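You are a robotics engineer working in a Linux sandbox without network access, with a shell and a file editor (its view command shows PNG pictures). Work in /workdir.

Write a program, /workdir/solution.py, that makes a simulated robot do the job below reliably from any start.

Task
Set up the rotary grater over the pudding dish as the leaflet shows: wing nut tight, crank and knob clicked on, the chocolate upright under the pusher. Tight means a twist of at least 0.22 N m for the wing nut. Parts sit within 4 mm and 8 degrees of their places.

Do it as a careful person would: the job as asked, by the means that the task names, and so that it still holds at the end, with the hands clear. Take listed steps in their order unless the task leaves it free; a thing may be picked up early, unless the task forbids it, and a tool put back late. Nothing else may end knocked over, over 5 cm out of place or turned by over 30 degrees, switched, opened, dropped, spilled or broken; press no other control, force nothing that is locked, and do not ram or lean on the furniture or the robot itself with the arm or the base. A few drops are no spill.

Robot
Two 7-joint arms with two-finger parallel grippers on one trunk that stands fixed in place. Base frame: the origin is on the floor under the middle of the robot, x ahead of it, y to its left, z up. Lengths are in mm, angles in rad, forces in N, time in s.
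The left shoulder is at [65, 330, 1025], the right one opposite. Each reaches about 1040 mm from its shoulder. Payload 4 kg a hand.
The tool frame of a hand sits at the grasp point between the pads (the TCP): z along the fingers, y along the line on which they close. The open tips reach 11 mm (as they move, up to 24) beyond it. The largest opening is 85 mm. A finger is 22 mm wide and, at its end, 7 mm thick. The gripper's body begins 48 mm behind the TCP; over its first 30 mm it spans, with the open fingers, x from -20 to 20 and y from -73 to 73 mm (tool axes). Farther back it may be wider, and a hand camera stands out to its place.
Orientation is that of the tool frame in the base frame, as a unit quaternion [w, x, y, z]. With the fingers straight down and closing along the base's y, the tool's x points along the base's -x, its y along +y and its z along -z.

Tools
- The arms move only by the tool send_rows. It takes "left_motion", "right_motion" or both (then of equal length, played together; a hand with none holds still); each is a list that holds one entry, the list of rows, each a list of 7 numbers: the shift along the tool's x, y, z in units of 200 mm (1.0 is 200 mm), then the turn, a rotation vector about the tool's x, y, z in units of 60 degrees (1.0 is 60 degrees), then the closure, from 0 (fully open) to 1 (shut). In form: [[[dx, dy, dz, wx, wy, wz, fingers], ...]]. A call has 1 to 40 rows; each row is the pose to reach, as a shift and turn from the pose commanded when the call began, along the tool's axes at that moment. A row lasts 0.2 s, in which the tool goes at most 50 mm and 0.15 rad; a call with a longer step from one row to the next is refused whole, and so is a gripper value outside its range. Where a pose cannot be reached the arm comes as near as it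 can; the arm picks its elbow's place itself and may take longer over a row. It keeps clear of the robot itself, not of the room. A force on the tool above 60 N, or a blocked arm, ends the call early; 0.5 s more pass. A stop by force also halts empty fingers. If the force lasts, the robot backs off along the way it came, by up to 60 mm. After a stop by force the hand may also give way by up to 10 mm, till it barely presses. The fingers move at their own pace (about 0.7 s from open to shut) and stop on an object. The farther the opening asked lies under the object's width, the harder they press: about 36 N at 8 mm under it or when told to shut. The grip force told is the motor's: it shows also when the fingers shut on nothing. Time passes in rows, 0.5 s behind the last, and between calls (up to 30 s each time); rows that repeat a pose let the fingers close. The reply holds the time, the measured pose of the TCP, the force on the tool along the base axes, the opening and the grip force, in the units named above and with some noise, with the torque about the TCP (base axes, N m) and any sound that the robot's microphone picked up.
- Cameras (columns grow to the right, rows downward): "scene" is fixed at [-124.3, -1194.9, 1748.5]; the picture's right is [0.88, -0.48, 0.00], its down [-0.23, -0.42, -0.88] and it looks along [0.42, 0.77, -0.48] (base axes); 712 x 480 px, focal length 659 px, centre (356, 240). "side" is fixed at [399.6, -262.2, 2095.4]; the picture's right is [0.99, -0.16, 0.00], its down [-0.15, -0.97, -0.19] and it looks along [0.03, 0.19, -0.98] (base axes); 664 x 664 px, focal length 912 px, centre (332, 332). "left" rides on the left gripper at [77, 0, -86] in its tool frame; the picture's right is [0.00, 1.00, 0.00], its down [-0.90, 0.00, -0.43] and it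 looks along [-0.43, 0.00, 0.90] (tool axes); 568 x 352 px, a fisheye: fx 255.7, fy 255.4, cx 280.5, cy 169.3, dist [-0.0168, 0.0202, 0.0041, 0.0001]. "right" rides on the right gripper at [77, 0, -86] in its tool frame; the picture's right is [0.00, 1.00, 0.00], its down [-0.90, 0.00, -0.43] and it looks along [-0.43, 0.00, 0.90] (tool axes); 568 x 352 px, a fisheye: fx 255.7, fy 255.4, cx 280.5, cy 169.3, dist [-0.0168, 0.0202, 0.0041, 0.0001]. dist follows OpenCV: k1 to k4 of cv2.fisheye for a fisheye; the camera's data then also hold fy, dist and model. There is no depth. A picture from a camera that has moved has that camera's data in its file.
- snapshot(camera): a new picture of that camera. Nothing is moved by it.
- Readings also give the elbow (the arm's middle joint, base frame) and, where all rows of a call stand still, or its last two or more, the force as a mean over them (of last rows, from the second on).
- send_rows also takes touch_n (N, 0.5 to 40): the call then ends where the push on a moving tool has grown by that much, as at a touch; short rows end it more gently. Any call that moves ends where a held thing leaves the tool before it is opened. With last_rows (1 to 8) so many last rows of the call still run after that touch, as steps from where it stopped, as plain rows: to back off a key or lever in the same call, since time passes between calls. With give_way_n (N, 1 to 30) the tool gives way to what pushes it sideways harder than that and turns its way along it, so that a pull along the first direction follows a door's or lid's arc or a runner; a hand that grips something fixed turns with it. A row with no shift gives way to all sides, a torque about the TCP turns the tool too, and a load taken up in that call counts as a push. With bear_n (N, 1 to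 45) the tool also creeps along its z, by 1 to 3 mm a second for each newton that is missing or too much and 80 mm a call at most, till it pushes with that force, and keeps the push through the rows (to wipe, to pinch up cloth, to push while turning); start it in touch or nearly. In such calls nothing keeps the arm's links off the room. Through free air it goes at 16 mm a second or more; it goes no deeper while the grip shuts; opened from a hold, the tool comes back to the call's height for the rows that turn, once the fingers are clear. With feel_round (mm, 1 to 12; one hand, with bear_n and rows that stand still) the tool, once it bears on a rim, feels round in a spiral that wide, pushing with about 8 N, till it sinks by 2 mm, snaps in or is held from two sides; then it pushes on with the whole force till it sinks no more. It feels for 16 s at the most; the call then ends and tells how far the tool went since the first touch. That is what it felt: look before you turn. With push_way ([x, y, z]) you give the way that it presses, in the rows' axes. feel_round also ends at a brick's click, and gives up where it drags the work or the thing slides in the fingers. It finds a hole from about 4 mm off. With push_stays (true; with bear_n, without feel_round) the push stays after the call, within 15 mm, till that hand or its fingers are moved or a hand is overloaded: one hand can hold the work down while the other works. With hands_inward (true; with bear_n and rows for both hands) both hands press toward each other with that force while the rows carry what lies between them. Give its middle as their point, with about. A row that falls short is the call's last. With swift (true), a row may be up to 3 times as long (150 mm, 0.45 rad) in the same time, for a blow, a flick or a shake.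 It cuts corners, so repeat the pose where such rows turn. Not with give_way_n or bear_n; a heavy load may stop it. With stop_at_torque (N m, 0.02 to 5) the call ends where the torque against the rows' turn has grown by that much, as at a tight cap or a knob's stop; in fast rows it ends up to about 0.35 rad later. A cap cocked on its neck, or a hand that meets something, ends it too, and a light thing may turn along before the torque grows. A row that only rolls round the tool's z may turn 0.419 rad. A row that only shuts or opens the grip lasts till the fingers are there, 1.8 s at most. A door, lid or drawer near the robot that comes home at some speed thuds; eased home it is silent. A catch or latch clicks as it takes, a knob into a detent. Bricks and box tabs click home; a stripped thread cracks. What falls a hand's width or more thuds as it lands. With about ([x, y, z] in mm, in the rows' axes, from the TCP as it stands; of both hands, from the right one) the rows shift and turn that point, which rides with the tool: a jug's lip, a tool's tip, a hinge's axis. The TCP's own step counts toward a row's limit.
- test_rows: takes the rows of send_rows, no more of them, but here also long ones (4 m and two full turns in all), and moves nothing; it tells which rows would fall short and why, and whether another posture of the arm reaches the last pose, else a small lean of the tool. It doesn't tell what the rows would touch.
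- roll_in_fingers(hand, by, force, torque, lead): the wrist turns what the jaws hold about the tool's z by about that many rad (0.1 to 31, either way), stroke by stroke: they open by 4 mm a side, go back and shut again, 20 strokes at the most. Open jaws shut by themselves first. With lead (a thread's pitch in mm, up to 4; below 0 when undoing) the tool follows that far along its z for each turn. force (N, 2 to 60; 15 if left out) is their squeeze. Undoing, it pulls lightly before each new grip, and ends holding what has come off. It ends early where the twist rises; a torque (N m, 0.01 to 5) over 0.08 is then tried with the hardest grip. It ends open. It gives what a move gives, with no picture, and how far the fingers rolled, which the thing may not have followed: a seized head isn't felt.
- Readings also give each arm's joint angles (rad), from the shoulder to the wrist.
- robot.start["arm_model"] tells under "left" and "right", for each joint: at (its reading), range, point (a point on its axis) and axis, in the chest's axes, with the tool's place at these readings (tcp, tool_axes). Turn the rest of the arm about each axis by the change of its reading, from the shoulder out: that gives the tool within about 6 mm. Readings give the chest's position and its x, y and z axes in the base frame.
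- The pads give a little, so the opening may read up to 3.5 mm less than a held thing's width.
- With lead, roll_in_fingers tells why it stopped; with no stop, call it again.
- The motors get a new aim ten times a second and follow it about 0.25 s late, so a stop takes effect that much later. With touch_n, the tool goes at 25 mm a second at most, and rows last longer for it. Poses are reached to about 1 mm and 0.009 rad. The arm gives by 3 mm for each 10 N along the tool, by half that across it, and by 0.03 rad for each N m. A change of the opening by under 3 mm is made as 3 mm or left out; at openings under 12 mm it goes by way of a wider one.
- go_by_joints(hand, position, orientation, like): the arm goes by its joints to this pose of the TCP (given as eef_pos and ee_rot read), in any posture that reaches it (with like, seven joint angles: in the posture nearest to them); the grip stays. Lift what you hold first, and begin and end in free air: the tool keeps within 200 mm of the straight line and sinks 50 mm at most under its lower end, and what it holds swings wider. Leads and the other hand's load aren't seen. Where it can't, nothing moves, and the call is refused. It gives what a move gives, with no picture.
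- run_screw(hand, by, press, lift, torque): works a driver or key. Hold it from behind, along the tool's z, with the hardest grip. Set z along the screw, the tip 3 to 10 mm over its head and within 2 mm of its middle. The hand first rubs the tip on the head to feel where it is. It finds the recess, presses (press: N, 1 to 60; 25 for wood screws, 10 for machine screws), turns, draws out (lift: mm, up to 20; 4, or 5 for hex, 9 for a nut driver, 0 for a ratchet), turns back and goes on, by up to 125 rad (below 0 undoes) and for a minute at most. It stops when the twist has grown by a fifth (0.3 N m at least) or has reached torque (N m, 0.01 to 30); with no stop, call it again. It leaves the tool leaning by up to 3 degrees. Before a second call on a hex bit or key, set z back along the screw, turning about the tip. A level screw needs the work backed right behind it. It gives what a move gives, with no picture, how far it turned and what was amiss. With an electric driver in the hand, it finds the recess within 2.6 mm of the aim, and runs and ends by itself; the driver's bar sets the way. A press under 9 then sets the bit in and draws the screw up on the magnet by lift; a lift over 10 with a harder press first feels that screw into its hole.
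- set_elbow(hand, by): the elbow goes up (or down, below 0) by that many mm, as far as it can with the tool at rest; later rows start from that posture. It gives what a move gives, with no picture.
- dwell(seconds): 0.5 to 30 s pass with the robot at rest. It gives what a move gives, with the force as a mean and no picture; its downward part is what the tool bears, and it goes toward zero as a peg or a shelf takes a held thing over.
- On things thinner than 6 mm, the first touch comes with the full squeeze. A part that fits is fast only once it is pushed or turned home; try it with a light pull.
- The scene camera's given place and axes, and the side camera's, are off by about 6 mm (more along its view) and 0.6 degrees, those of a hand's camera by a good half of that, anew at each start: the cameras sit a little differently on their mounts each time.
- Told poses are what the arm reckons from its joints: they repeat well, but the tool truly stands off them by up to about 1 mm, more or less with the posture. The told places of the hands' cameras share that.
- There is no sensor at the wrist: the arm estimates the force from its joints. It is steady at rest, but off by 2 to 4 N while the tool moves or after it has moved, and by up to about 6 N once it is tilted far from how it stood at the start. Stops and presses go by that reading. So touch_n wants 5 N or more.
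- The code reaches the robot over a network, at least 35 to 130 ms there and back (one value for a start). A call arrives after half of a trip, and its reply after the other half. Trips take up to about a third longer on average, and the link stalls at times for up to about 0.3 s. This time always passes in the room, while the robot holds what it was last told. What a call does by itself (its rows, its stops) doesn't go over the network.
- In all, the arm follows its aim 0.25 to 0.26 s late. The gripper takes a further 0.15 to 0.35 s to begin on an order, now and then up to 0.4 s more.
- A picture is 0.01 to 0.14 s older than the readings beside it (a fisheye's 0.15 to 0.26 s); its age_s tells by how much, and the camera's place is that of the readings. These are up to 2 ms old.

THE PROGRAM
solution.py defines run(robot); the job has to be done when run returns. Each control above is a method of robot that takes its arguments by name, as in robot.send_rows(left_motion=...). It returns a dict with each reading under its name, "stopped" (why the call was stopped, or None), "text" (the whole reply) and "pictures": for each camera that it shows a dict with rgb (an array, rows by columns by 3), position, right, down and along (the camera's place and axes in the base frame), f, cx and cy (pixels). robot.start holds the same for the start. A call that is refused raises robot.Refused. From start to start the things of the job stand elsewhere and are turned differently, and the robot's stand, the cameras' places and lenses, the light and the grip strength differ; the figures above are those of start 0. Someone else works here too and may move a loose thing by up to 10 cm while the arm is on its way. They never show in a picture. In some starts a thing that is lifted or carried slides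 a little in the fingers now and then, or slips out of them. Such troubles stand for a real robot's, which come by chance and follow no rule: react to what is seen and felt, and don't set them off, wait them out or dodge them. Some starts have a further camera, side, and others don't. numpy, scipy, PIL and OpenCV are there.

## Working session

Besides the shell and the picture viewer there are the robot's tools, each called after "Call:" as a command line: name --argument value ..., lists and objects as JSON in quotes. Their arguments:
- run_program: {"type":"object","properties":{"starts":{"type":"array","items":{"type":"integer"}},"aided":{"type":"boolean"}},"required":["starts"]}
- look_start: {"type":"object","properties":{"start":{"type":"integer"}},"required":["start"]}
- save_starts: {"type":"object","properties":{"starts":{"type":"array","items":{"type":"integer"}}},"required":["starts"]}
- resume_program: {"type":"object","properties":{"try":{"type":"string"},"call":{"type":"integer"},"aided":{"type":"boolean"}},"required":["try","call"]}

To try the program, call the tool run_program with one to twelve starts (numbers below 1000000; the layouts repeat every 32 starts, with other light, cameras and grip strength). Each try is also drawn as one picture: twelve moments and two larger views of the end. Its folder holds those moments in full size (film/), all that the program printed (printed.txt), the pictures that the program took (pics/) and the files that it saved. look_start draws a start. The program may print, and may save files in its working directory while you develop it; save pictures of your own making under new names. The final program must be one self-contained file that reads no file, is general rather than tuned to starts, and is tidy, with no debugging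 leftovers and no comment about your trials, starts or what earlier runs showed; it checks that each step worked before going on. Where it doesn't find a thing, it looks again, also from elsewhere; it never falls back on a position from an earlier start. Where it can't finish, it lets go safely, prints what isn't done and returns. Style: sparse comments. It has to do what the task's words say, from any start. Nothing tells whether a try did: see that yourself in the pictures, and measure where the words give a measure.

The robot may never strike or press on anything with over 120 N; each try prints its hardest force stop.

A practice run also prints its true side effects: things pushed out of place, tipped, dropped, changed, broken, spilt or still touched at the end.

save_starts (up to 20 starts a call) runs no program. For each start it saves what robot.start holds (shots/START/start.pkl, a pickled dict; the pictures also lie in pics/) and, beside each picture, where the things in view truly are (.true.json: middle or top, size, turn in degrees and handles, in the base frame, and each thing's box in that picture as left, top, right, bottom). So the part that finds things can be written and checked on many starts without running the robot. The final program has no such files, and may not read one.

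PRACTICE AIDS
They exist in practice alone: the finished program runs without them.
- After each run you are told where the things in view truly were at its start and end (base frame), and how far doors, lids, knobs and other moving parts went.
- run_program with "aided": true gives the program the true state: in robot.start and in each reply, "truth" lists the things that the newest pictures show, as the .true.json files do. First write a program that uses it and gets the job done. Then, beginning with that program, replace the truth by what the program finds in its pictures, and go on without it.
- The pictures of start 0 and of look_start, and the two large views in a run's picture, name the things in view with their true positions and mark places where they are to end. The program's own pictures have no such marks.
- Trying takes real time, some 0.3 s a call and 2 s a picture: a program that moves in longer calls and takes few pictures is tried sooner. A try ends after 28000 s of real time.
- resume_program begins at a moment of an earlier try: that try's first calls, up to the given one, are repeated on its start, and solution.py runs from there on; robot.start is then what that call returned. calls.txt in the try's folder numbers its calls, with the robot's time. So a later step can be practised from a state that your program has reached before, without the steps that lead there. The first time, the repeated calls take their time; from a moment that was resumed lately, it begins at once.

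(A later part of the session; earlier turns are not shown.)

```bash
cd /workdir; cat > lay.py <<'E'
import json,pickle,glob,numpy as np
for s in range(32):
    d=pickle.load(open(f'shots/{s}/start.pkl','rb'))
    T={}
    for f in glob.glob(f'shots/{s}/pics/*.true.json'):
        for t in json.load(open(f))['things']: T[t['name']]=t
    print('==',s,list(d['pictures']),d['left_eef_pos'],d['right_eef_pos'],d['chest position'], [ (c,p['rgb'].shape[:2],p['f']) for c,p in d['pictures'].items()])
    if s<4:
      for n,t in T.items(): print('   ',n,t['centre'],t.get('size'),t.get('yaw'),t.get('tilt'),t.get('foot_top_z'))
    else:
      print('   ',[(n.split()[-1][:5],[int(x) for x in t['centre']],int(t.get('yaw',0))) for n,t in T.items()])
E
python3 lay.py
```

```text
== 0 ['scene', 'right', 'left', 'side'] [354.8, 124.7, 1167.9] [304.4, -220.6, 1225.7] [0.1, 0.0, 1024.7] [('scene', (480, 712), 659.4), ('right', (352, 568), 255.7), ('left', (352, 568), 255.7), ('side', (664, 664), 912.2)]
    grater base [499.0, -32.0, 927.0] [180.0, 124.0, 54.0] -90.0 0 [900.0, 954.0]
    grater housing [428.0, 128.0, 965.0] [61.0, 100.0, 130.0] -53.0 0 [900.0, 1030.0]
    thick washer [652.0, -74.0, 904.0] [22.0, 21.0, 8.0] -180.0 0 [900.0, 908.0]
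    pudding dish [564.0, 151.0, 918.0] [58.0, 58.0, 37.0] -103.0 0 [900.0, 937.0]
    grater drum [612.0, 45.0, 929.0] [53.0, 53.0, 96.0] -87.0 90 [902.0, 955.0]
    grater hopper [489.0, -254.0, 920.0] [47.0, 42.0, 40.0] -102.0 0 [900.0, 940.0]
    chocolate chunk [403.0, -68.0, 915.0] [23.0, 23.0, 30.0] -31.0 0 [900.0, 930.0]
    grater pusher [517.0, -161.0, 928.0] [32.0, 27.0, 56.0] -103.0 0 [900.0, 956.0]
    wing nut [419.0, -202.0, 909.0] [34.0, 16.0, 19.0] -116.0 0 [900.0, 919.0]
    grater crank [600.0, -114.0, 915.0] [72.0, 25.0, 30.0] -72.0 0 [900.0, 930.0]
    crank knob [579.0, -226.0, 912.0] [25.0, 25.0, 36.0] -137.0 86 [898.0, 926.0]
    drum rest [612.0, 48.0, 906.0] [48.0, 48.0, 13.0] -79.0 0 [900.0, 913.0]
    fridge door [311.0, 531.0, 1262.0] None None None None
== 1 ['scene', 'right', 'left', 'side'] [371.7, 57.7, 1169.0] [397.4, -230.3, 1121.8] [-0.0, -0.1, 1024.9] [('scene', (480, 712), 659.4), ('right', (352, 568), 255.7), ('left', (352, 568), 255.7), ('side', (664, 664), 861.5)]
    grater base [531.0, -82.0, 927.0] [180.0, 124.0, 54.0] -91.0 0 [900.0, 954.0]
    grater housing [563.0, 81.0, 965.0] [61.0, 100.0, 130.0] 48.0 0 [900.0, 1030.0]
    thick washer [477.0, -281.0, 904.0] [22.0, 21.0, 8.0] -147.0 0 [900.0, 908.0]
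    pudding dish [702.0, 102.0, 918.0] [58.0, 58.0, 37.0] -101.0 0 [900.0, 937.0]
    grater drum [664.0, -49.0, 929.0] [53.0, 53.0, 96.0] -90.0 90 [902.0, 955.0]
    grater hopper [645.0, -147.0, 920.0] [47.0, 42.0, 40.0] 70.0 0 [900.0, 940.0]
    chocolate chunk [674.0, -219.0, 915.0] [23.0, 23.0, 30.0] -178.0 0 [900.0, 930.0]
    grater pusher [728.0, -201.0, 928.0] [32.0, 27.0, 56.0] 89.0 0 [900.0, 956.0]
    wing nut [471.0, 58.0, 909.0] [34.0, 16.0, 19.0] 73.0 0 [900.0, 919.0]
    grater crank [584.0, -249.0, 915.0] [72.0, 25.0, 30.0] 64.0 0 [900.0, 930.0]
    crank knob [422.0, -60.0, 912.0] [25.0, 25.0, 36.0] 93.0 86 [893.0, 930.0]
    drum rest [663.0, -46.0, 906.0] [48.0, 48.0, 13.0] -81.0 0 [900.0, 913.0]
    small burner cap [619.0, -502.0, 931.0] [62.0, 62.0, 9.0] -90.0 0 [926.0, 936.0]
    oven mode dial [385.0, -479.0, 808.0] None None None None
    small burner crown [619.0, -502.0, 923.0] [64.0, 64.0, 12.0] -90.0 0 [917.0, 930.0]
    pan support [619.0, -502.0, 931.0] [185.0, 185.0, 50.0] -90.0 0 [906.0, 956.0]
== 2 ['scene', 'right', 'left', 'side'] [354.1, 126.7, 1209.7] [356.5, -120.3, 1208.7] [0.1, 0.0, 1024.7] [('scene', (480, 712), 659.4), ('right', (352, 568), 255.7), ('left', (352, 568), 255.7), ('side', (664, 664), 858.6)]
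    grater base [549.0, 18.0, 927.0] [180.0, 124.0, 54.0] -90.0 0 [900.0, 954.0]
    grater housing [498.0, 187.0, 965.0] [61.0, 100.0, 130.0] 140.0 0 [900.0, 1030.0]
    thick washer [434.0, -8.0, 904.0] [22.0, 21.0, 8.0] -149.0 0 [900.0, 908.0]
    pudding dish [606.0, 202.0, 918.0] [58.0, 58.0, 37.0] -70.0 0 [900.0, 937.0]
    grater drum [692.0, 93.0, 929.0] [53.0, 53.0, 96.0] -112.0 90 [902.0, 955.0]
    grater hopper [709.0, -66.0, 920.0] [47.0, 42.0, 40.0] 108.0 0 [900.0, 940.0]
    chocolate chunk [675.0, 0.0, 915.0] [23.0, 23.0, 30.0] 171.0 0 [900.0, 930.0]
    grater pusher [710.0, -169.0, 928.0] [32.0, 27.0, 56.0] -167.0 0 [900.0, 956.0]
    wing nut [639.0, -97.0, 909.0] [34.0, 16.0, 19.0] 87.0 0 [900.0, 919.0]
    grater crank [560.0, -171.0, 915.0] [72.0, 25.0, 30.0] 49.0 0 [900.0, 930.0]
    crank knob [439.0, -96.0, 912.0] [25.0, 25.0, 36.0] -74.0 86 [898.0, 926.0]
== 3 ['scene', 'right', 'left', 'side'] [420.0, 187.0, 1152.8] [426.8, -171.0, 1147.6] [-0.1, 0.0, 1024.9] [('scene', (480, 712), 659.4), ('right', (352, 568), 255.7), ('left', (352, 568), 255.7), ('side', (664, 664), 912.2)]
    grater base [511.0, 71.0, 927.0] [180.0, 124.0, 54.0] -95.0 0 [900.0, 954.0]
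    grater housing [558.0, 249.0, 965.0] [61.0, 100.0, 130.0] 77.0 0 [900.0, 1030.0]
    thick washer [494.0, -75.0, 904.0] [22.0, 21.0, 8.0] -10.0 0 [900.0, 908.0]
    pudding dish [696.0, 243.0, 918.0] [58.0, 58.0, 37.0] -88.0 0 [900.0, 937.0]
    grater drum [704.0, 143.0, 929.0] [53.0, 53.0, 96.0] -98.0 90 [902.0, 955.0]
    grater hopper [637.0, -33.0, 920.0] [47.0, 42.0, 40.0] 56.0 0 [900.0, 940.0]
    chocolate chunk [448.0, -97.0, 915.0] [23.0, 23.0, 30.0] 61.0 0 [900.0, 930.0]
    grater pusher [723.0, -151.0, 928.0] [32.0, 27.0, 56.0] -176.0 0 [900.0, 956.0]
    wing nut [524.0, -131.0, 909.0] [34.0, 16.0, 19.0] 62.0 0 [900.0, 919.0]
    grater crank [596.0, -131.0, 915.0] [72.0, 25.0, 30.0] -107.0 0 [900.0, 930.0]
    crank knob [619.0, 75.0, 912.0] [25.0, 25.0, 36.0] 142.0 86 [898.0, 926.0]
    small burner cap [619.0, -352.0, 931.0] [62.0, 62.0, 9.0] -90.0 0 [926.0, 936.0]
    front left knob [493.0, -424.0, 921.0] None None None None
    small burner crown [619.0, -352.0, 923.0] [64.0, 64.0, 12.0] -90.0 0 [917.0, 930.0]
    pan support [619.0, -352.0, 931.0] [185.0, 185.0, 50.0] -90.0 0 [906.0, 956.0]
    oven mode dial [385.0, -329.0, 808.0] None None None None
== 4 ['scene', 'right', 'left', 'side'] [352.9, 129.9, 1173.1] [407.1, -214.8, 1121.5] [0.0, 0.1, 1024.8] [('scene', (480, 712), 659.4), ('right', (352, 568), 255.7), ('left', (352, 568), 255.7), ('side', (664, 664), 849.2)]
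    [('base', [586, 7, 927], -98), ('housi', [604, 189, 965], -2), ('washe', [478, -79, 904], 97), ('dish', [714, 199, 918], -100), ('drum', [727, 54, 929], -104), ('hoppe', [761, -135, 920], -9), ('chunk', [513, 144, 915], -143), ('pushe', [607, -208, 928], 109), ('nut', [534, -147, 909], -62), ('crank', [702, -216, 915], -42), ('knob', [653, -144, 912], -75), ('knob', [543, -474, 921], 0), ('dial', [435, -379, 808], 0), ('cap', [669, -402, 931], -90), ('crown', [669, -402, 923], -90), ('suppo', [669, -402, 931], -90)]
== 5 ['scene', 'right', 'left', 'side'] [328.2, 183.5, 1222.2] [440.8, -130.8, 1122.5] [0.1, -0.2, 1024.9] [('scene', (480, 712), 659.4), ('right', (352, 568), 255.7), ('left', (352, 568), 255.7), ('side', (664, 664), 912.2)]
    [('base', [477, 141, 927], -84), ('housi', [545, 316, 965], -114), ('washe', [656, 98, 904], 78), ('dish', [661, 295, 918], 4), ('drum', [652, 182, 929], -88), ('hoppe', [574, -26, 920], -158), ('chunk', [658, 26, 915], 112), ('pushe', [393, -7, 928], 49), ('nut', [453, -21, 909], -32), ('crank', [649, -112, 915], 151), ('knob', [527, -106, 912], -94), ('cap', [569, -302, 931], -90), ('crown', [569, -302, 923], -90), ('suppo', [569, -302, 931], -90), ('knob', [443, -374, 921], 0), ('knob', [443, -427, 921], 0)]
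== 6 ['scene', 'right', 'left', 'side'] [288.2, 595.6, 1208.4] [365.4, -89.0, 1180.3] [0.1, -0.0, 1025.0] [('scene', (480, 712), 659.4), ('right', (352, 568), 255.7), ('left', (352, 568), 255.7), ('side', (664, 664), 912.2)]
    [('base', [629, 56, 927], -87), ('housi', [544, 227, 965], 20), ('washe', [496, 124, 904], 143), ('dish', [719, 252, 918], -114), ('drum', [768, 137, 929], -90), ('hoppe', [745, -9, 920], 6), ('chunk', [509, -80, 915], -177), ('pushe', [520, 55, 928], 53), ('nut', [640, 237, 909], -25), ('crank', [671, -143, 915], 88), ('knob', [560, -75, 912], 90), ('door', [411, 631, 1262], 0), ('dial', [435, -329, 808], 0)]
== 7 ['scene', 'right', 'left', 'side'] [415.1, 198.5, 1121.3] [429.1, -165.2, 1142.2] [-0.2, -0.2, 1024.8] [('scene', (480, 712), 659.4), ('right', (352, 568), 255.7), ('left', (352, 568), 255.7), ('side', (664, 664), 886.2)]
    [('base', [536, 57, 927], -84), ('housi', [561, 246, 965], 72), ('washe', [418, 14, 904], -152), ('dish', [678, 249, 918], -95), ('drum', [687, 137, 929], -87), ('hoppe', [663, -107, 920], -106), ('chunk', [649, -28, 915], 9), ('pushe', [701, -40, 928], 138), ('nut', [658, 25, 909], -156), ('crank', [541, -107, 915], -142), ('knob', [552, -173, 912], 86), ('cap', [619, -352, 931], -90), ('crown', [619, -352, 923], -90), ('knob', [493, -424, 921], 0), ('suppo', [619, -352, 931], -90), ('rest', [686, 140, 906], -79)]
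== 8 ['scene', 'right', 'left', 'side'] [456.7, 59.7, 1123.1] [400.2, -226.5, 1122.4] [-0.2, -0.1, 1024.9] [('scene', (480, 712), 659.4), ('right', (352, 568), 255.7), ('left', (352, 568), 255.7), ('side', (664, 664), 912.2)]
    [('base', [554, -70, 927], -89), ('housi', [494, 109, 965], 46), ('washe', [438, -141, 904], -169), ('dish', [615, 146, 918], -146), ('drum', [695, 4, 929], -99), ('hoppe', [693, -99, 920], -100), ('chunk', [700, -237, 915], -153), ('pushe', [639, -265, 928], 107), ('nut', [480, -197, 909], -76), ('crank', [564, -234, 915], -13), ('knob', [440, -70, 912], 110), ('rest', [695, 7, 906], -90), ('cap', [619, -452, 931], -90), ('knob', [493, -524, 921], 0), ('crown', [619, -452, 923], -90), ('suppo', [619, -452, 931], -90)]
== 9 ['scene', 'right', 'left', 'side'] [366.6, 85.0, 1196.4] [386.1, -250.2, 1185.3] [-0.1, -0.1, 1024.7] [('scene', (480, 712), 659.4), ('right', (352, 568), 255.7), ('left', (352, 568), 255.7), ('side', (664, 664), 912.2)]
    [('base', [520, -47, 927], -88), ('housi', [450, 159, 965], -90), ('washe', [432, 75, 904], 27), ('dish', [630, 165, 918], -178), ('drum', [645, 59, 929], -102), ('hoppe', [409, -179, 920], 169), ('chunk', [669, -80, 915], -85), ('pushe', [626, -174, 928], 109), ('nut', [527, -244, 909], -107), ('crank', [597, -247, 915], -140), ('knob', [493, -189, 918], -101), ('cap', [569, -452, 931], -90), ('crown', [569, -452, 923], -90), ('suppo', [569, -452, 931], -90), ('knob', [443, -524, 921], 0), ('rest', [645, 62, 906], -93)]
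== 10 ['scene', 'right', 'left', 'side'] [341.3, 157.5, 1175.9] [431.9, -156.5, 1120.9] [0.1, 0.1, 1024.7] [('scene', (480, 712), 659.4), ('right', (352, 568), 255.7), ('left', (352, 568), 255.7), ('side', (664, 664), 811.9)]
    [('base', [518, 18, 927], -90), ('housi', [478, 184, 965], -90), ('washe', [571, 157, 904], -26), ('dish', [633, 209, 918], -82), ('drum', [649, 61, 929], -112), ('hoppe', [644, -69, 920], 88), ('chunk', [395, 71, 915], 10), ('pushe', [556, -114, 928], -18), ('nut', [442, -180, 909], 3), ('crank', [646, -187, 915], 116), ('knob', [381, -20, 912], 106), ('cap', [569, -402, 931], -90), ('crown', [569, -402, 923], -90), ('suppo', [569, -402, 931], -90), ('knob', [443, -474, 921], 0), ('rest', [649, 64, 906], -103)]
== 11 ['scene', 'right', 'left', 'side'] [360.3, 108.1, 1203.6] [351.6, -134.1, 1208.3] [-0.1, -0.1, 1024.8] [('scene', (480, 712), 659.4), ('right', (352, 568), 255.7), ('left', (352, 568), 255.7), ('side', (664, 664), 912.2)]
    [('base', [487, 20, 927], -89), ('housi', [392, 191, 965], -164), ('washe', [674, 123, 904], -155), ('dish', [662, 211, 918], -166), ('drum', [658, 40, 929], -64), ('hoppe', [461, -177, 920], -97), ('chunk', [559, -149, 915], 116), ('pushe', [642, -129, 928], 104), ('nut', [406, -153, 909], 86), ('crank', [601, -199, 915], -178), ('knob', [585, -73, 912], 90), ('rest', [656, 42, 906], -56), ('cap', [569, -402, 931], -90), ('crown', [569, -402, 923], -90), ('suppo', [569, -402, 931], -90)]
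== 12 ['scene', 'right', 'left', 'side'] [268.7, 264.5, 1221.5] [374.1, -41.6, 1172.6] [-0.0, -0.0, 1024.8] [('scene', (480, 712), 659.4), ('right', (352, 568), 255.7), ('left', (352, 568), 255.7), ('side', (664, 664), 910.1)]
    [('base', [499, 118, 927], -90), ('housi', [425, 272, 965], 73), ('washe', [416, 347, 904], 68), ('dish', [561, 276, 918], -104), ('drum', [649, 206, 929], -94), ('hoppe', [629, -60, 920], 123), ('chunk', [641, 325, 915], -136), ('pushe', [670, 114, 928], 142), ('nut', [605, 75, 909], 91), ('crank', [514, -75, 915], -66), ('knob', [406, -67, 912], -159), ('cap', [569, -302, 931], -90), ('crown', [569, -302, 923], -90), ('suppo', [569, -302, 931], -90), ('door', [311, 681, 1262], 0), ('knob', [443, -374, 921], 0)]
== 13 ['scene', 'right', 'left', 'side'] [211.8, 646.1, 1173.8] [432.3, -156.7, 1121.1] [-0.0, 0.2, 1024.8] [('scene', (480, 712), 659.4), ('right', (352, 568), 255.7), ('left', (352, 568), 255.7), ('side', (664, 664), 912.2)]
    [('base', [499, 18, 927], -90), ('housi', [474, 184, 965], -146), ('washe', [615, 1, 904], 94), ('dish', [635, 208, 918], -90), ('drum', [612, 106, 929], -103), ('hoppe', [558, -125, 920], 176), ('chunk', [681, 135, 915], 13), ('pushe', [656, -119, 928], 114), ('nut', [557, 223, 909], -97), ('crank', [464, -190, 915], 90), ('knob', [513, -209, 912], 137), ('door', [311, 581, 1262], 0), ('cap', [569, -402, 931], -90), ('crown', [569, -402, 923], -90), ('suppo', [569, -402, 931], -90), ('knob', [443, -474, 921], 0)]
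== 14 ['scene', 'right', 'left', 'side'] [422.8, 179.9, 1157.1] [403.3, -221.1, 1161.3] [-0.1, -0.1, 1024.8] [('scene', (480, 712), 659.4), ('right', (352, 568), 255.7), ('left', (352, 568), 255.7), ('side', (664, 664), 805.4)]
    [('base', [528, 22, 927], -90), ('housi', [518, 180, 965], 114), ('washe', [629, -105, 904], 132), ('dish', [635, 204, 918], -85), ('drum', [676, 92, 929], -107), ('hoppe', [467, -145, 920], 152), ('chunk', [692, 8, 915], -20), ('pushe', [693, -196, 928], 49), ('nut', [431, -32, 909], -163), ('crank', [553, -144, 915], 52), ('knob', [627, -28, 912], -75), ('knob', [493, -474, 921], 0), ('cap', [619, -402, 931], -90), ('rest', [676, 95, 906], -99), ('crown', [619, -402, 923], -90), ('suppo', [619, -402, 931], -90)]
== 15 ['scene', 'right', 'left', 'side'] [351.5, 134.0, 1212.2] [349.7, -138.3, 1211.1] [0.1, -0.0, 1024.9] [('scene', (480, 712), 659.4), ('right', (352, 568), 255.7), ('left', (352, 568), 255.7), ('side', (664, 664), 801.1)]
    [('base', [496, 2, 927], -89), ('housi', [467, 194, 965], -25), ('washe', [370, 110, 904], 80), ('dish', [667, 214, 918], 80), ('drum', [644, 63, 929], -94), ('hoppe', [619, -43, 920], -175), ('chunk', [586, 123, 915], 94), ('pushe', [489, -189, 928], 168), ('nut', [634, -101, 909], -94), ('crank', [405, -130, 915], -175), ('knob', [678, -168, 912], -19), ('rest', [643, 66, 906], -85), ('cap', [569, -402, 931], -90), ('crown', [569, -402, 923], -90), ('suppo', [569, -402, 931], -90)]
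== 16 ['scene', 'right', 'left', 'side'] [334.5, 172.1, 1217.0] [411.3, -206.2, 1163.3] [0.1, 0.1, 1024.9] [('scene', (480, 712), 659.4), ('right', (352, 568), 255.7), ('left', (352, 568), 255.7), ('side', (664, 664), 912.2)]
    [('base', [475, 16, 927], -94), ('housi', [518, 191, 965], 33), ('washe', [436, 212, 904], 157), ('dish', [650, 212, 918], -81), ('drum', [635, 96, 929], -85), ('hoppe', [391, -147, 920], -94), ('chunk', [620, -7, 915], -128), ('pushe', [585, -185, 928], -116), ('nut', [451, -223, 909], -171), ('crank', [649, -72, 915], 158), ('knob', [526, -123, 912], 153), ('cap', [569, -402, 931], -90), ('crown', [569, -402, 923], -90), ('suppo', [569, -402, 931], -90), ('knob', [443, -474, 921], 0), ('dial', [335, -379, 808], 0)]
== 17 ['scene', 'right', 'left', 'side'] [429.6, 162.7, 1121.5] [389.4, -244.7, 1185.8] [-0.2, -0.1, 1024.8] [('scene', (480, 712), 659.4), ('right', (352, 568), 255.7), ('left', (352, 568), 255.7), ('side', (664, 664), 904.9)]
    [('base', [504, 15, 927], -88), ('housi', [420, 185, 965], -18), ('washe', [402, 20, 904], -25), ('dish', [570, 192, 918], 66), ('drum', [660, 52, 929], -102), ('hoppe', [391, -155, 920], -101), ('chunk', [376, -69, 915], 14), ('pushe', [527, -155, 928], -29), ('nut', [614, -199, 909], -1), ('crank', [628, -110, 915], 23), ('knob', [469, -169, 912], 160), ('rest', [661, 55, 906], -93), ('cap', [569, -402, 931], -90), ('knob', [443, -474, 921], 0), ('crown', [569, -402, 923], -90), ('suppo', [569, -402, 931], -90)]
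== 18 ['scene', 'right', 'left', 'side'] [288.0, 595.5, 1205.8] [403.7, -220.5, 1174.4] [-0.1, 0.1, 1024.9] [('scene', (480, 712), 659.4), ('right', (352, 568), 255.7), ('left', (352, 568), 255.7), ('side', (664, 664), 912.2)]
    [('base', [599, -82, 927], -90), ('housi', [548, 92, 965], -133), ('washe', [723, -146, 904], -3), ('dish', [768, 111, 918], 82), ('drum', [670, 77, 929], -96), ('hoppe', [732, -301, 920], 74), ('chunk', [784, -232, 915], 59), ('pushe', [488, -278, 928], -106), ('nut', [585, -218, 909], 154), ('crank', [658, -290, 915], 64), ('knob', [637, -225, 912], 176), ('door', [411, 481, 1262], 0), ('dial', [435, -479, 808], 0)]
== 19 ['scene', 'right', 'left', 'side'] [343.3, 153.7, 1214.3] [345.4, -148.6, 1193.0] [0.1, -0.1, 1024.8] [('scene', (480, 712), 659.4), ('right', (352, 568), 255.7), ('left', (352, 568), 255.7), ('side', (664, 664), 812.9)]
    [('base', [499, 18, 927], -90), ('housi', [483, 188, 965], -35), ('washe', [407, -100, 904], 173), ('dish', [598, 210, 918], -93), ('drum', [640, 107, 929], -100), ('hoppe', [653, -66, 920], -56), ('chunk', [616, 25, 915], -49), ('pushe', [650, -185, 928], -167), ('nut', [385, 75, 909], 65), ('crank', [520, -162, 915], 56), ('knob', [454, -127, 912], -73), ('cap', [569, -402, 931], -90), ('door', [311, 581, 1262], 0), ('rest', [640, 110, 906], -91), ('crown', [569, -402, 923], -90), ('suppo', [569, -402, 931], -90)]
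== 20 ['scene', 'right', 'left', 'side'] [314.5, 206.5, 1226.6] [367.7, -77.0, 1159.3] [-0.1, 0.0, 1024.7] [('scene', (480, 712), 659.4), ('right', (352, 568), 255.7), ('left', (352, 568), 255.7), ('side', (664, 664), 875.7)]
    [('base', [551, 105, 927], -87), ('housi', [553, 275, 965], -134), ('washe', [440, 150, 904], 81), ('dish', [680, 308, 918], -95), ('drum', [695, 199, 929], -85), ('hoppe', [482, -53, 920], -129), ('chunk', [608, -128, 915], -54), ('pushe', [702, -54, 928], 73), ('nut', [580, -31, 909], -134), ('crank', [671, 27, 915], 123), ('knob', [447, 63, 912], -17), ('knob', [493, -374, 921], 0), ('dial', [385, -279, 808], 0), ('cap', [619, -302, 931], -90), ('crown', [619, -302, 923], -90), ('suppo', [619, -302, 931], -90)]
== 21 ['scene', 'right', 'left', 'side'] [333.8, 173.2, 1182.7] [412.1, -203.1, 1121.1] [0.1, -0.1, 1024.8] [('scene', (480, 712), 659.4), ('right', (352, 568), 255.7), ('left', (352, 568), 255.7), ('side', (664, 664), 740.2)]
    [('base', [475, 1, 927], -100), ('housi', [506, 171, 965], -111), ('washe', [570, -137, 904], -120), ('dish', [657, 196, 918], -7), ('drum', [654, 90, 929], -104), ('hoppe', [623, -203, 920], -41), ('chunk', [484, -152, 915], -36), ('pushe', [424, -153, 928], 160), ('nut', [413, 209, 909], -174), ('crank', [663, -92, 915], 94), ('knob', [589, -67, 912], -137), ('cap', [569, -402, 931], -90), ('crown', [569, -402, 923], -90), ('suppo', [569, -402, 931], -90), ('knob', [443, -474, 921], 0), ('dial', [335, -379, 808], 0)]
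== 22 ['scene', 'right', 'left', 'side'] [421.8, 181.2, 1120.9] [354.8, -122.9, 1159.4] [0.1, -0.1, 1024.7] [('scene', (480, 712), 659.4), ('right', (352, 568), 255.7), ('left', (352, 568), 255.7), ('side', (664, 664), 775.5)]
    [('base', [488, 19, 927], -89), ('housi', [463, 200, 965], -90), ('washe', [389, -94, 904], -84), ('dish', [569, 195, 918], 27), ('drum', [625, 72, 929], -83), ('hoppe', [556, -154, 920], 92), ('chunk', [630, -87, 915], -61), ('pushe', [630, -206, 928], -102), ('nut', [369, 180, 909], 80), ('crank', [425, -160, 915], -140), ('knob', [503, -214, 912], 104), ('rest', [624, 75, 906], -75), ('drawe', [578, 8, 780], 0), ('cap', [569, -402, 931], -90), ('crown', [569, -402, 923], -90), ('suppo', [569, -402, 931], -90)]
== 23 ['scene', 'right', 'left', 'side'] [363.6, 94.7, 1165.6] [396.4, -233.4, 1174.8] [-0.0, -0.0, 1024.8] [('scene', (480, 712), 659.4), ('right', (352, 568), 255.7), ('left', (352, 568), 255.7), ('side', (664, 664), 838.0)]
    [('base', [508, 0, 927], 96), ('housi', [435, 185, 965], -140), ('washe', [409, -72, 904], 84), ('dish', [550, 188, 918], 4), ('drum', [645, 112, 929], -96), ('hoppe', [666, 11, 920], -126), ('chunk', [387, -145, 915], -50), ('pushe', [661, -212, 928], 54), ('nut', [643, -90, 909], 75), ('crank', [573, -185, 915], -102), ('knob', [449, -135, 912], 8), ('cap', [569, -402, 931], -90), ('crown', [569, -402, 923], -90), ('suppo', [569, -402, 931], -90), ('knob', [443, -474, 921], 0), ('rest', [645, 115, 906], -88)]
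== 24 ['scene', 'right', 'left', 'side'] [326.3, 187.5, 1232.5] [425.7, -173.6, 1121.3] [0.1, 0.1, 1024.7] [('scene', (480, 712), 659.4), ('right', (352, 568), 255.7), ('left', (352, 568), 255.7), ('side', (664, 664), 912.2)]
    [('base', [549, 68, 927], -90), ('housi', [512, 248, 965], -83), ('washe', [437, 171, 904], 41), ('dish', [695, 262, 918], 21), ('drum', [719, 146, 929], -101), ('hoppe', [719, -72, 920], 1), ('chunk', [612, -165, 915], -15), ('pushe', [674, 37, 928], 38), ('nut', [608, -105, 909], 0), ('crank', [494, -71, 915], -18), ('knob', [600, 198, 912], -73), ('cap', [619, -352, 931], -90), ('knob', [493, -424, 921], 0), ('crown', [619, -352, 923], -90), ('suppo', [619, -352, 931], -90), ('dial', [385, -329, 808], 0)]
== 25 ['scene', 'right', 'left', 'side'] [329.8, 181.2, 1196.6] [367.8, -78.3, 1206.3] [0.1, 0.1, 1024.6] [('scene', (480, 712), 659.4), ('right', (352, 568), 255.7), ('left', (352, 568), 255.7), ('side', (664, 664), 784.5)]
    [('base', [560, 69, 927], -92), ('housi', [568, 261, 965], 98), ('washe', [440, 172, 904], 46), ('dish', [692, 246, 918], -93), ('drum', [695, 110, 929], -110), ('hoppe', [444, -24, 920], 12), ('chunk', [593, -107, 915], -36), ('pushe', [528, -103, 928], -104), ('nut', [425, 223, 909], -128), ('crank', [672, -124, 915], -22), ('knob', [451, 82, 912], 1)]
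== 26 ['scene', 'right', 'left', 'side'] [333.9, 173.6, 1223.6] [418.9, -191.0, 1147.4] [-0.1, 0.0, 1024.9] [('scene', (480, 712), 659.4), ('right', (352, 568), 255.7), ('left', (352, 568), 255.7), ('side', (664, 664), 877.7)]
    [('base', [473, 69, 927], -4), ('housi', [481, 236, 965], -121), ('washe', [380, -110, 904], 118), ('dish', [659, 254, 918], 155), ('drum', [660, 92, 929], -124), ('hoppe', [661, -19, 920], -113), ('chunk', [567, -39, 915], 96), ('pushe', [651, -148, 928], -18), ('nut', [574, 207, 909], -165), ('crank', [436, -164, 915], -171), ('knob', [586, -103, 912], 5), ('cap', [569, -352, 931], -90), ('crown', [569, -352, 923], -90), ('suppo', [569, -352, 931], -90), ('knob', [443, -424, 921], 0), ('knob', [443, -477, 921], 0)]
== 27 ['scene', 'right', 'left', 'side'] [341.5, 158.6, 1173.1] [348.5, -142.7, 1198.6] [0.0, 0.0, 1024.9] [('scene', (480, 712), 659.4), ('right', (352, 568), 255.7), ('left', (352, 568), 255.7), ('side', (664, 664), 744.9)]
    [('base', [549, 18, 927], -90), ('housi', [486, 220, 965], 110), ('washe', [422, 51, 904], 99), ('dish', [646, 215, 918], 154), ('drum', [705, 92, 929], -82), ('hoppe', [670, -47, 920], -153), ('chunk', [475, -136, 915], -172), ('pushe', [446, -21, 928], 166), ('nut', [494, 141, 909], 6), ('crank', [643, -216, 915], -163), ('knob', [580, -113, 912], 121), ('door', [361, 581, 1262], 0)]
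== 28 ['scene', 'right', 'left', 'side'] [207.7, 647.5, 1183.0] [437.6, -141.6, 1121.4] [0.1, 0.0, 1024.8] [('scene', (480, 712), 659.4), ('right', (352, 568), 255.7), ('left', (352, 568), 255.7), ('side', (664, 664), 912.2)]
    [('base', [561, 77, 927], -86), ('housi', [496, 238, 965], 115), ('washe', [704, -37, 904], 29), ('dish', [663, 259, 918], 172), ('drum', [697, 154, 929], -106), ('hoppe', [579, -90, 920], 74), ('chunk', [595, -167, 915], -31), ('pushe', [672, 41, 928], -100), ('nut', [591, 244, 909], -177), ('crank', [465, -119, 915], -156), ('knob', [449, 3, 912], 102), ('door', [361, 631, 1262], 0), ('cap', [619, -352, 931], -90), ('crown', [619, -352, 923], -90), ('suppo', [619, -352, 931], -90), ('knob', [493, -424, 921], 0)]
== 29 ['scene', 'right', 'left', 'side'] [168.7, 328.2, 983.4] [305.8, -219.0, 1241.2] [0.0, 0.0, 1024.8] [('scene', (480, 712), 659.4), ('right', (352, 568), 255.7), ('left', (352, 568), 255.7), ('side', (664, 664), 912.2)]
    [('base', [476, -101, 927], -75), ('housi', [400, 78, 965], -15), ('washe', [519, 104, 904], 51), ('dish', [629, 111, 918], -87), ('drum', [624, -38, 929], -127), ('hoppe', [618, -276, 920], 116), ('chunk', [529, 42, 915], 142), ('pushe', [695, -328, 928], 38), ('nut', [478, -266, 909], -42), ('crank', [555, -323, 915], 99), ('knob', [610, -131, 912], -61), ('door', [311, 481, 1262], 0)]
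== 30 ['scene', 'right', 'left', 'side'] [364.9, 279.9, 1160.4] [371.3, -60.4, 1167.2] [0.2, 0.1, 1024.8] [('scene', (480, 712), 659.4), ('right', (352, 568), 255.7), ('left', (352, 568), 255.7), ('side', (664, 664), 874.9)]
    [('base', [498, 86, 927], -91), ('housi', [536, 287, 965], -95), ('washe', [401, 234, 904], 134), ('dish', [637, 300, 918], 101), ('drum', [656, 202, 929], -97), ('hoppe', [647, 57, 920], 120), ('chunk', [673, -47, 915], -8), ('pushe', [450, -64, 928], 101), ('nut', [381, 59, 909], -81), ('crank', [610, -76, 915], 93), ('knob', [433, 336, 912], 142), ('cap', [569, -302, 931], -90), ('rest', [656, 205, 906], -89), ('crown', [569, -302, 923], -90), ('suppo', [569, -302, 931], -90), ('knob', [443, -374, 921], 0)]
== 31 ['scene', 'right', 'left', 'side'] [342.6, 154.9, 1185.1] [338.8, -162.9, 1185.0] [-0.2, 0.1, 1024.7] [('scene', (480, 712), 659.4), ('right', (352, 568), 255.7), ('left', (352, 568), 255.7), ('side', (664, 664), 912.2)]
    [('base', [536, 108, 927], 85), ('housi', [475, 254, 965], -86), ('washe', [506, -97, 904], -149), ('dish', [644, 250, 918], 86), ('drum', [658, 107, 929], -91), ('hoppe', [461, -42, 920], -86), ('chunk', [424, 103, 915], 71), ('pushe', [664, -7, 928], 158), ('nut', [559, -45, 909], 6), ('crank', [590, -132, 915], 75), ('knob', [417, -108, 912], 164), ('knob', [443, -424, 921], 0), ('cap', [569, -352, 931], -90), ('crown', [569, -352, 923], -90), ('suppo', [569, -352, 931], -90), ('dial', [335, -329, 808], 0)]
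```

```bash
cd /workdir; cat > mont.py <<'E'
import sys,cv2,numpy as np
def mont(ims,cols,out=None):
    h=max(i.shape[0] for i in ims); w=max(i.shape[1] for i in ims)
    rows=(len(ims)+cols-1)//cols
    M=np.zeros((rows*h,cols*w,3),np.uint8)
    for k,i in enumerate(ims):
        M[k//cols*h:k//cols*h+i.shape[0],k%cols*w:k%cols*w+i.shape[1]]=i
    if out: cv2.imwrite(out,M)
    return M
if __name__=='__main__':
    out=sys.argv[1]; cols=int(sys.argv[2]); sc=float(sys.argv[3])
    mont([cv2.resize(cv2.imread(f),None,fx=sc,fy=sc,interpolation=cv2.INTER_CUBIC if sc>1 else cv2.INTER_AREA) for f in sys.argv[4:]],cols,out)
E
mkdir -p v; python3 mont.py v/a.png 3 1 shots/{1,2,3,6,9,23}/pics/000_side.png; python3 mont.py v/b.png 3 0.9 shots/{1,6,13,23,26,29}/pics/000_scene.png
```

```text
(no output)
```

View /workdir/v/a.png

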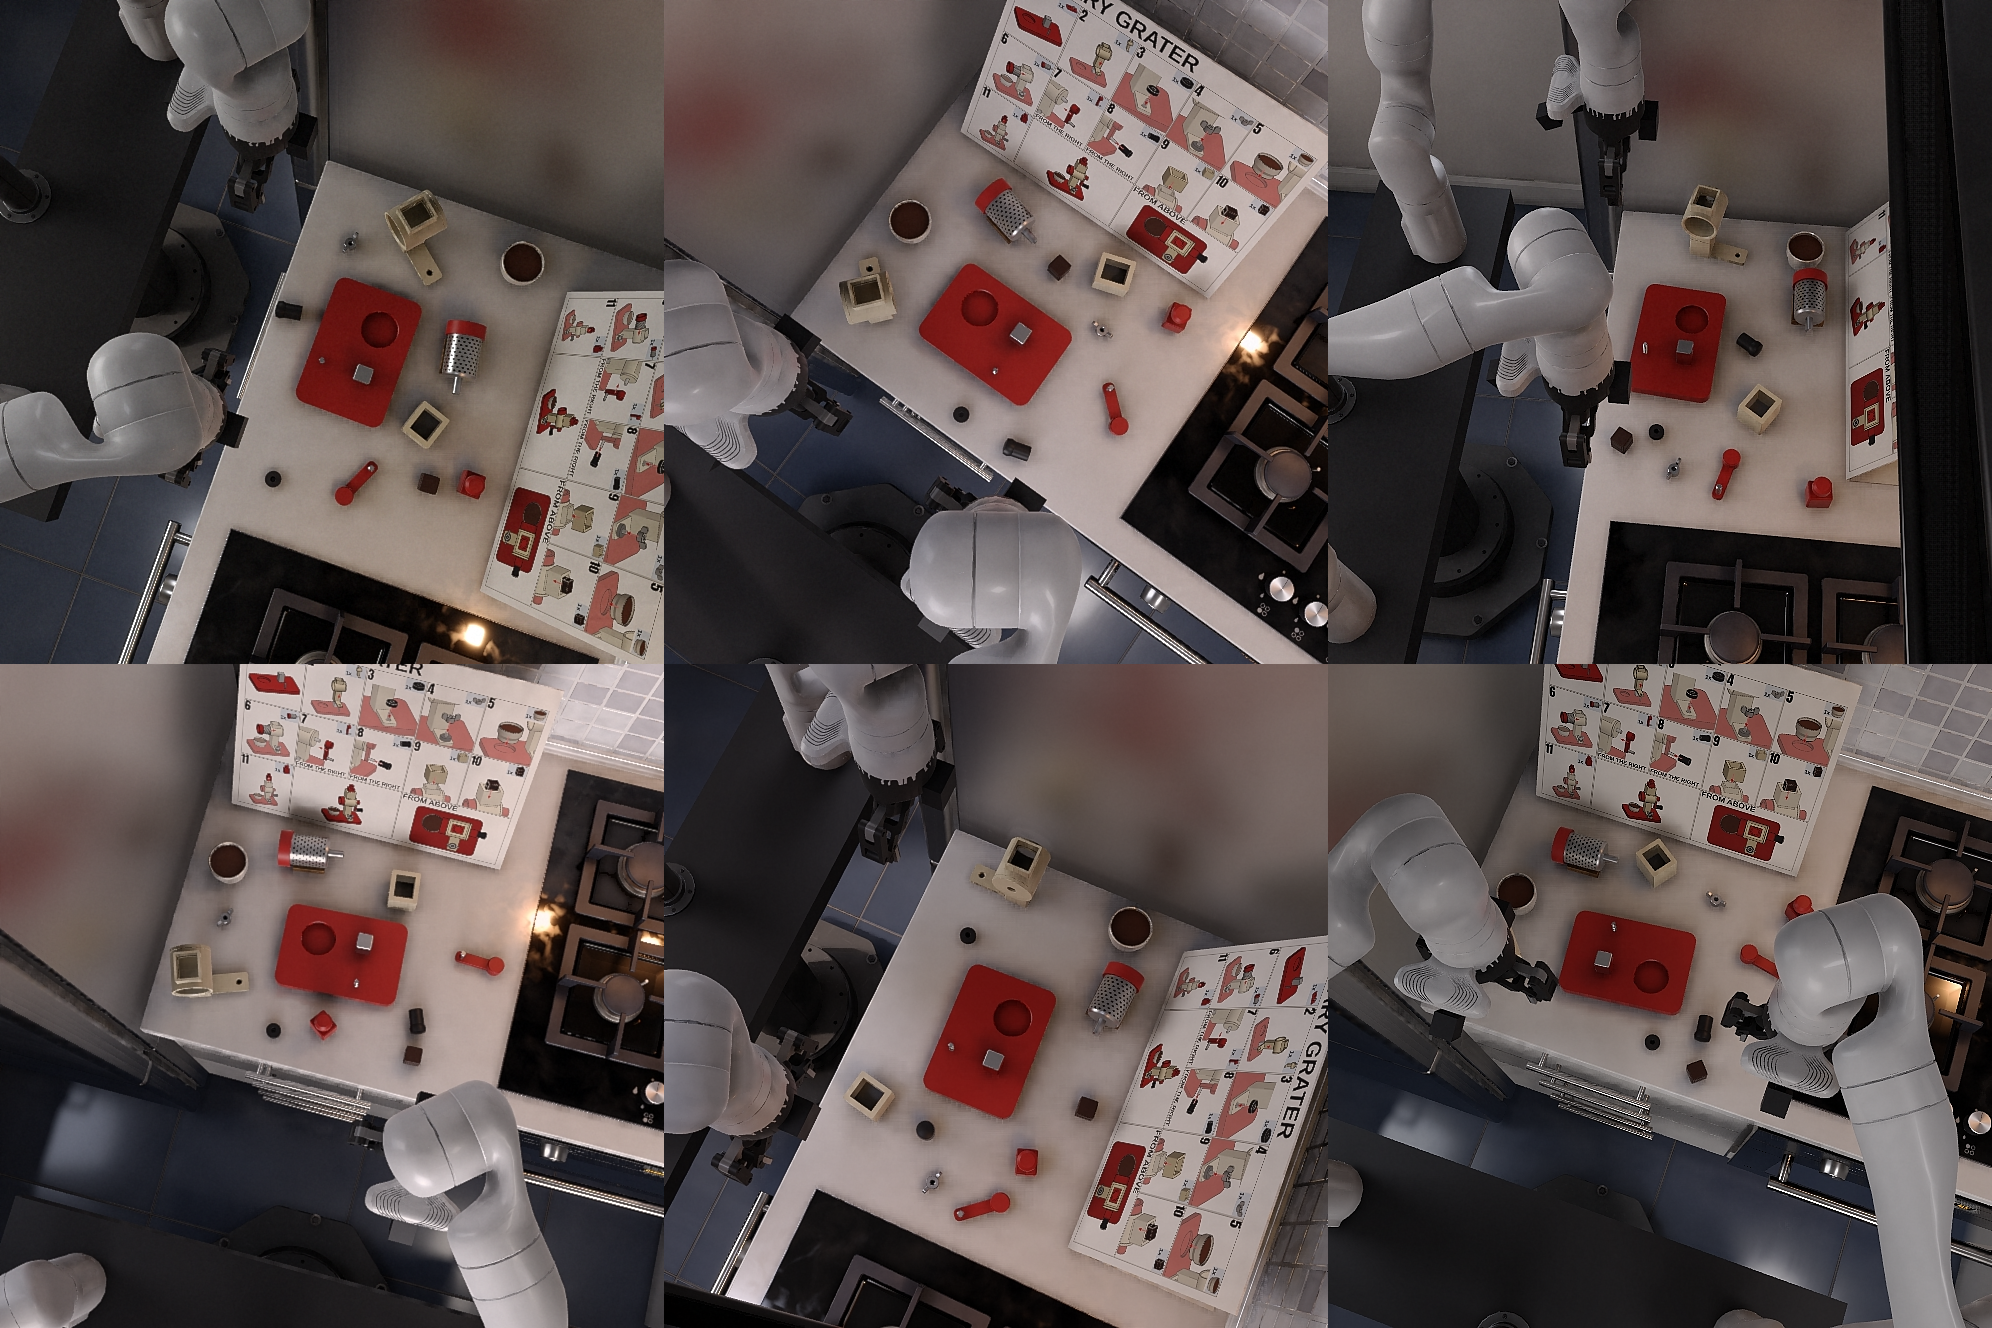

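View /workdir/v/b.png

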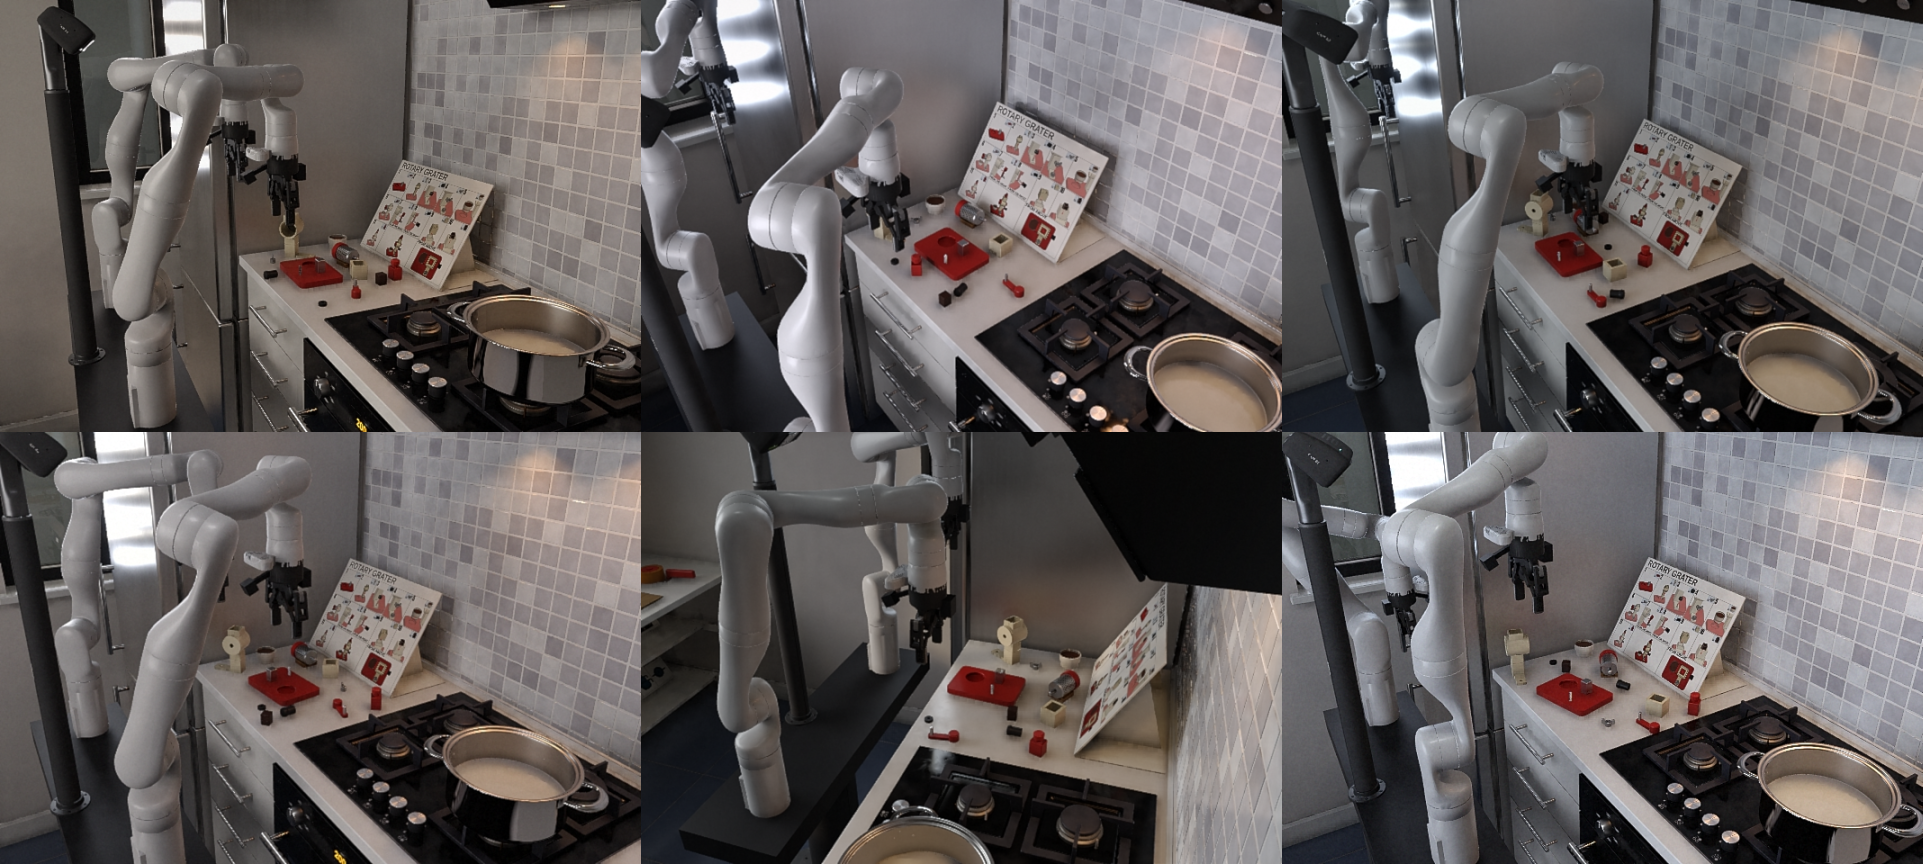

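```bash
cd /workdir; cat > xlib.py <<'E'
import numpy as np, cv2, pickle
from scipy.spatial.transform import Rotation as Rot
A=np.array
def qm(q): return Rot.from_quat([q[1],q[2],q[3],q[0]]).as_matrix()
def rv(v): return Rot.from_rotvec(v).as_matrix()
def rz(d): return rv([0,0,np.radians(d)])
def ry(d): return rv([0,np.radians(d),0])
def rx(d): return rv([np.radians(d),0,0])
DOWN=np.diag([-1.,1,-1])
CAM_P=A([77,0,-86.]); CAM_A=A([-0.43,0,0.903])
class X:
    def __init__(s,robot):
        s.r=robot; s.last=robot.start; s.cmd={}; s.g={}; s.shots=[]
        for h in('left','right'):
            s.cmd[h]=s.pose(h); s.g[h]=0. if s.last[h+'_opening']>80 else min(1,1-(s.last[h+'_opening']-9)/85)
    def pose(s,h): return A(s.last[h+'_eef_pos']),qm(s.last[h+'_ee_rot'])
    def rows(s,h,p,R,g,v=40,w=0.14,hold=0):
        p0,R0=s.cmd[h]
        d=R0.T@(A(p,float)-p0); r=Rot.from_matrix(R0.T@R).as_rotvec()
        n=max(1,int(np.ceil(max(np.linalg.norm(d)/v,np.linalg.norm(r)/w))))
        rows=[[*(d*k/n/200),*(r*k/n/np.radians(60)),g] for k in range(1,n+1)]
        return [[float(x) for x in q] for q in rows+[rows[-1]]*hold]
    def go(s,h,p=None,R=None,g=None,v=40,w=0.14,hold=0,say=False,**kw):
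        if p is None: p=s.cmd[h][0]
        if R is None: R=s.cmd[h][1]
        if g is not None: s.g[h]=g
        while True:
            rows=s.rows(h,p,R,s.g[h],v,w,hold); part=len(rows)>40
            rows=rows[:40]
            s.last=s.r.send_rows(**{h+'_motion':[rows]},**kw)
            p0,R0=s.cmd[h]; q=A(rows[-1])
            s.cmd[h]=(p0+R0@q[:3]*200,R0@rv(q[3:6]*np.radians(60)))
            if s.last['stopped'] or kw.get('bear_n'):
                s.cmd[h]=s.pose(h); break
            if not part: break
        if say or s.last['stopped']: s.say(h)
        return s.last
    def say(s,h,tag=''):
        L=s.last
        print(tag,'t',L['clock'],h,L[h+'_eef_pos'],'cmd',s.cmd[h][0].round(1),'rot',np.degrees(Rot.from_matrix(s.pose(h)[1]@s.cmd[h][1].T).as_rotvec()).round(1),'F',L[h+'_contact_force'],'M',L[h+'_moment'],'op',L[h+'_opening'],L[h+'_grip_force'],'stop',L['stopped'])
        extra=[l for l in L['text'].split('\n') if not l.startswith(('left_','right_','chest','clock','truth'))]
        if extra: print('    ',extra)
    def snap(s,cam,tag=''):
        L=s.r.snapshot(camera=cam); s.last={**s.last,**L}
        s.shots.append(dict(tag=tag,cam=cam,pic=L['pictures'][cam],truth=L.get('truth'),left=s.pose('left'),right=s.pose('right'),op=(L['left_opening'],L['right_opening'])))
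        return L['pictures'][cam]
    def save(s): pickle.dump(s.shots,open('shots.pkl','wb'))
    def look(s,h,target,R,dist,tag=''):
        s.go(h,A(target)-R@(CAM_P+CAM_A*dist),R,hold=1); return s.snap(h,tag)
E
cat > e1.py <<'E'
def run(robot):
    x=X(robot); h='right'
    print([k for k in robot.start]); print(robot.start.get('truth'))
    x.go('left',[250,200,1250])
    x.go(h,[400,-100,1200],say=True); print(x.last['text']); print(x.last['pictures'].keys())
    R=ry(-35)@DOWN
    x.look(h,[760,-30,1040],R,300)
    for z,xx in((1110,790),(1030,745),(980,720)):
        for y in (100,10,-80,-170):
            x.look(h,[xx,y,z],R,190); x.say(h)
    x.save()
E
cat xlib.py e1.py > solution.py
```

```text
(no output)
```

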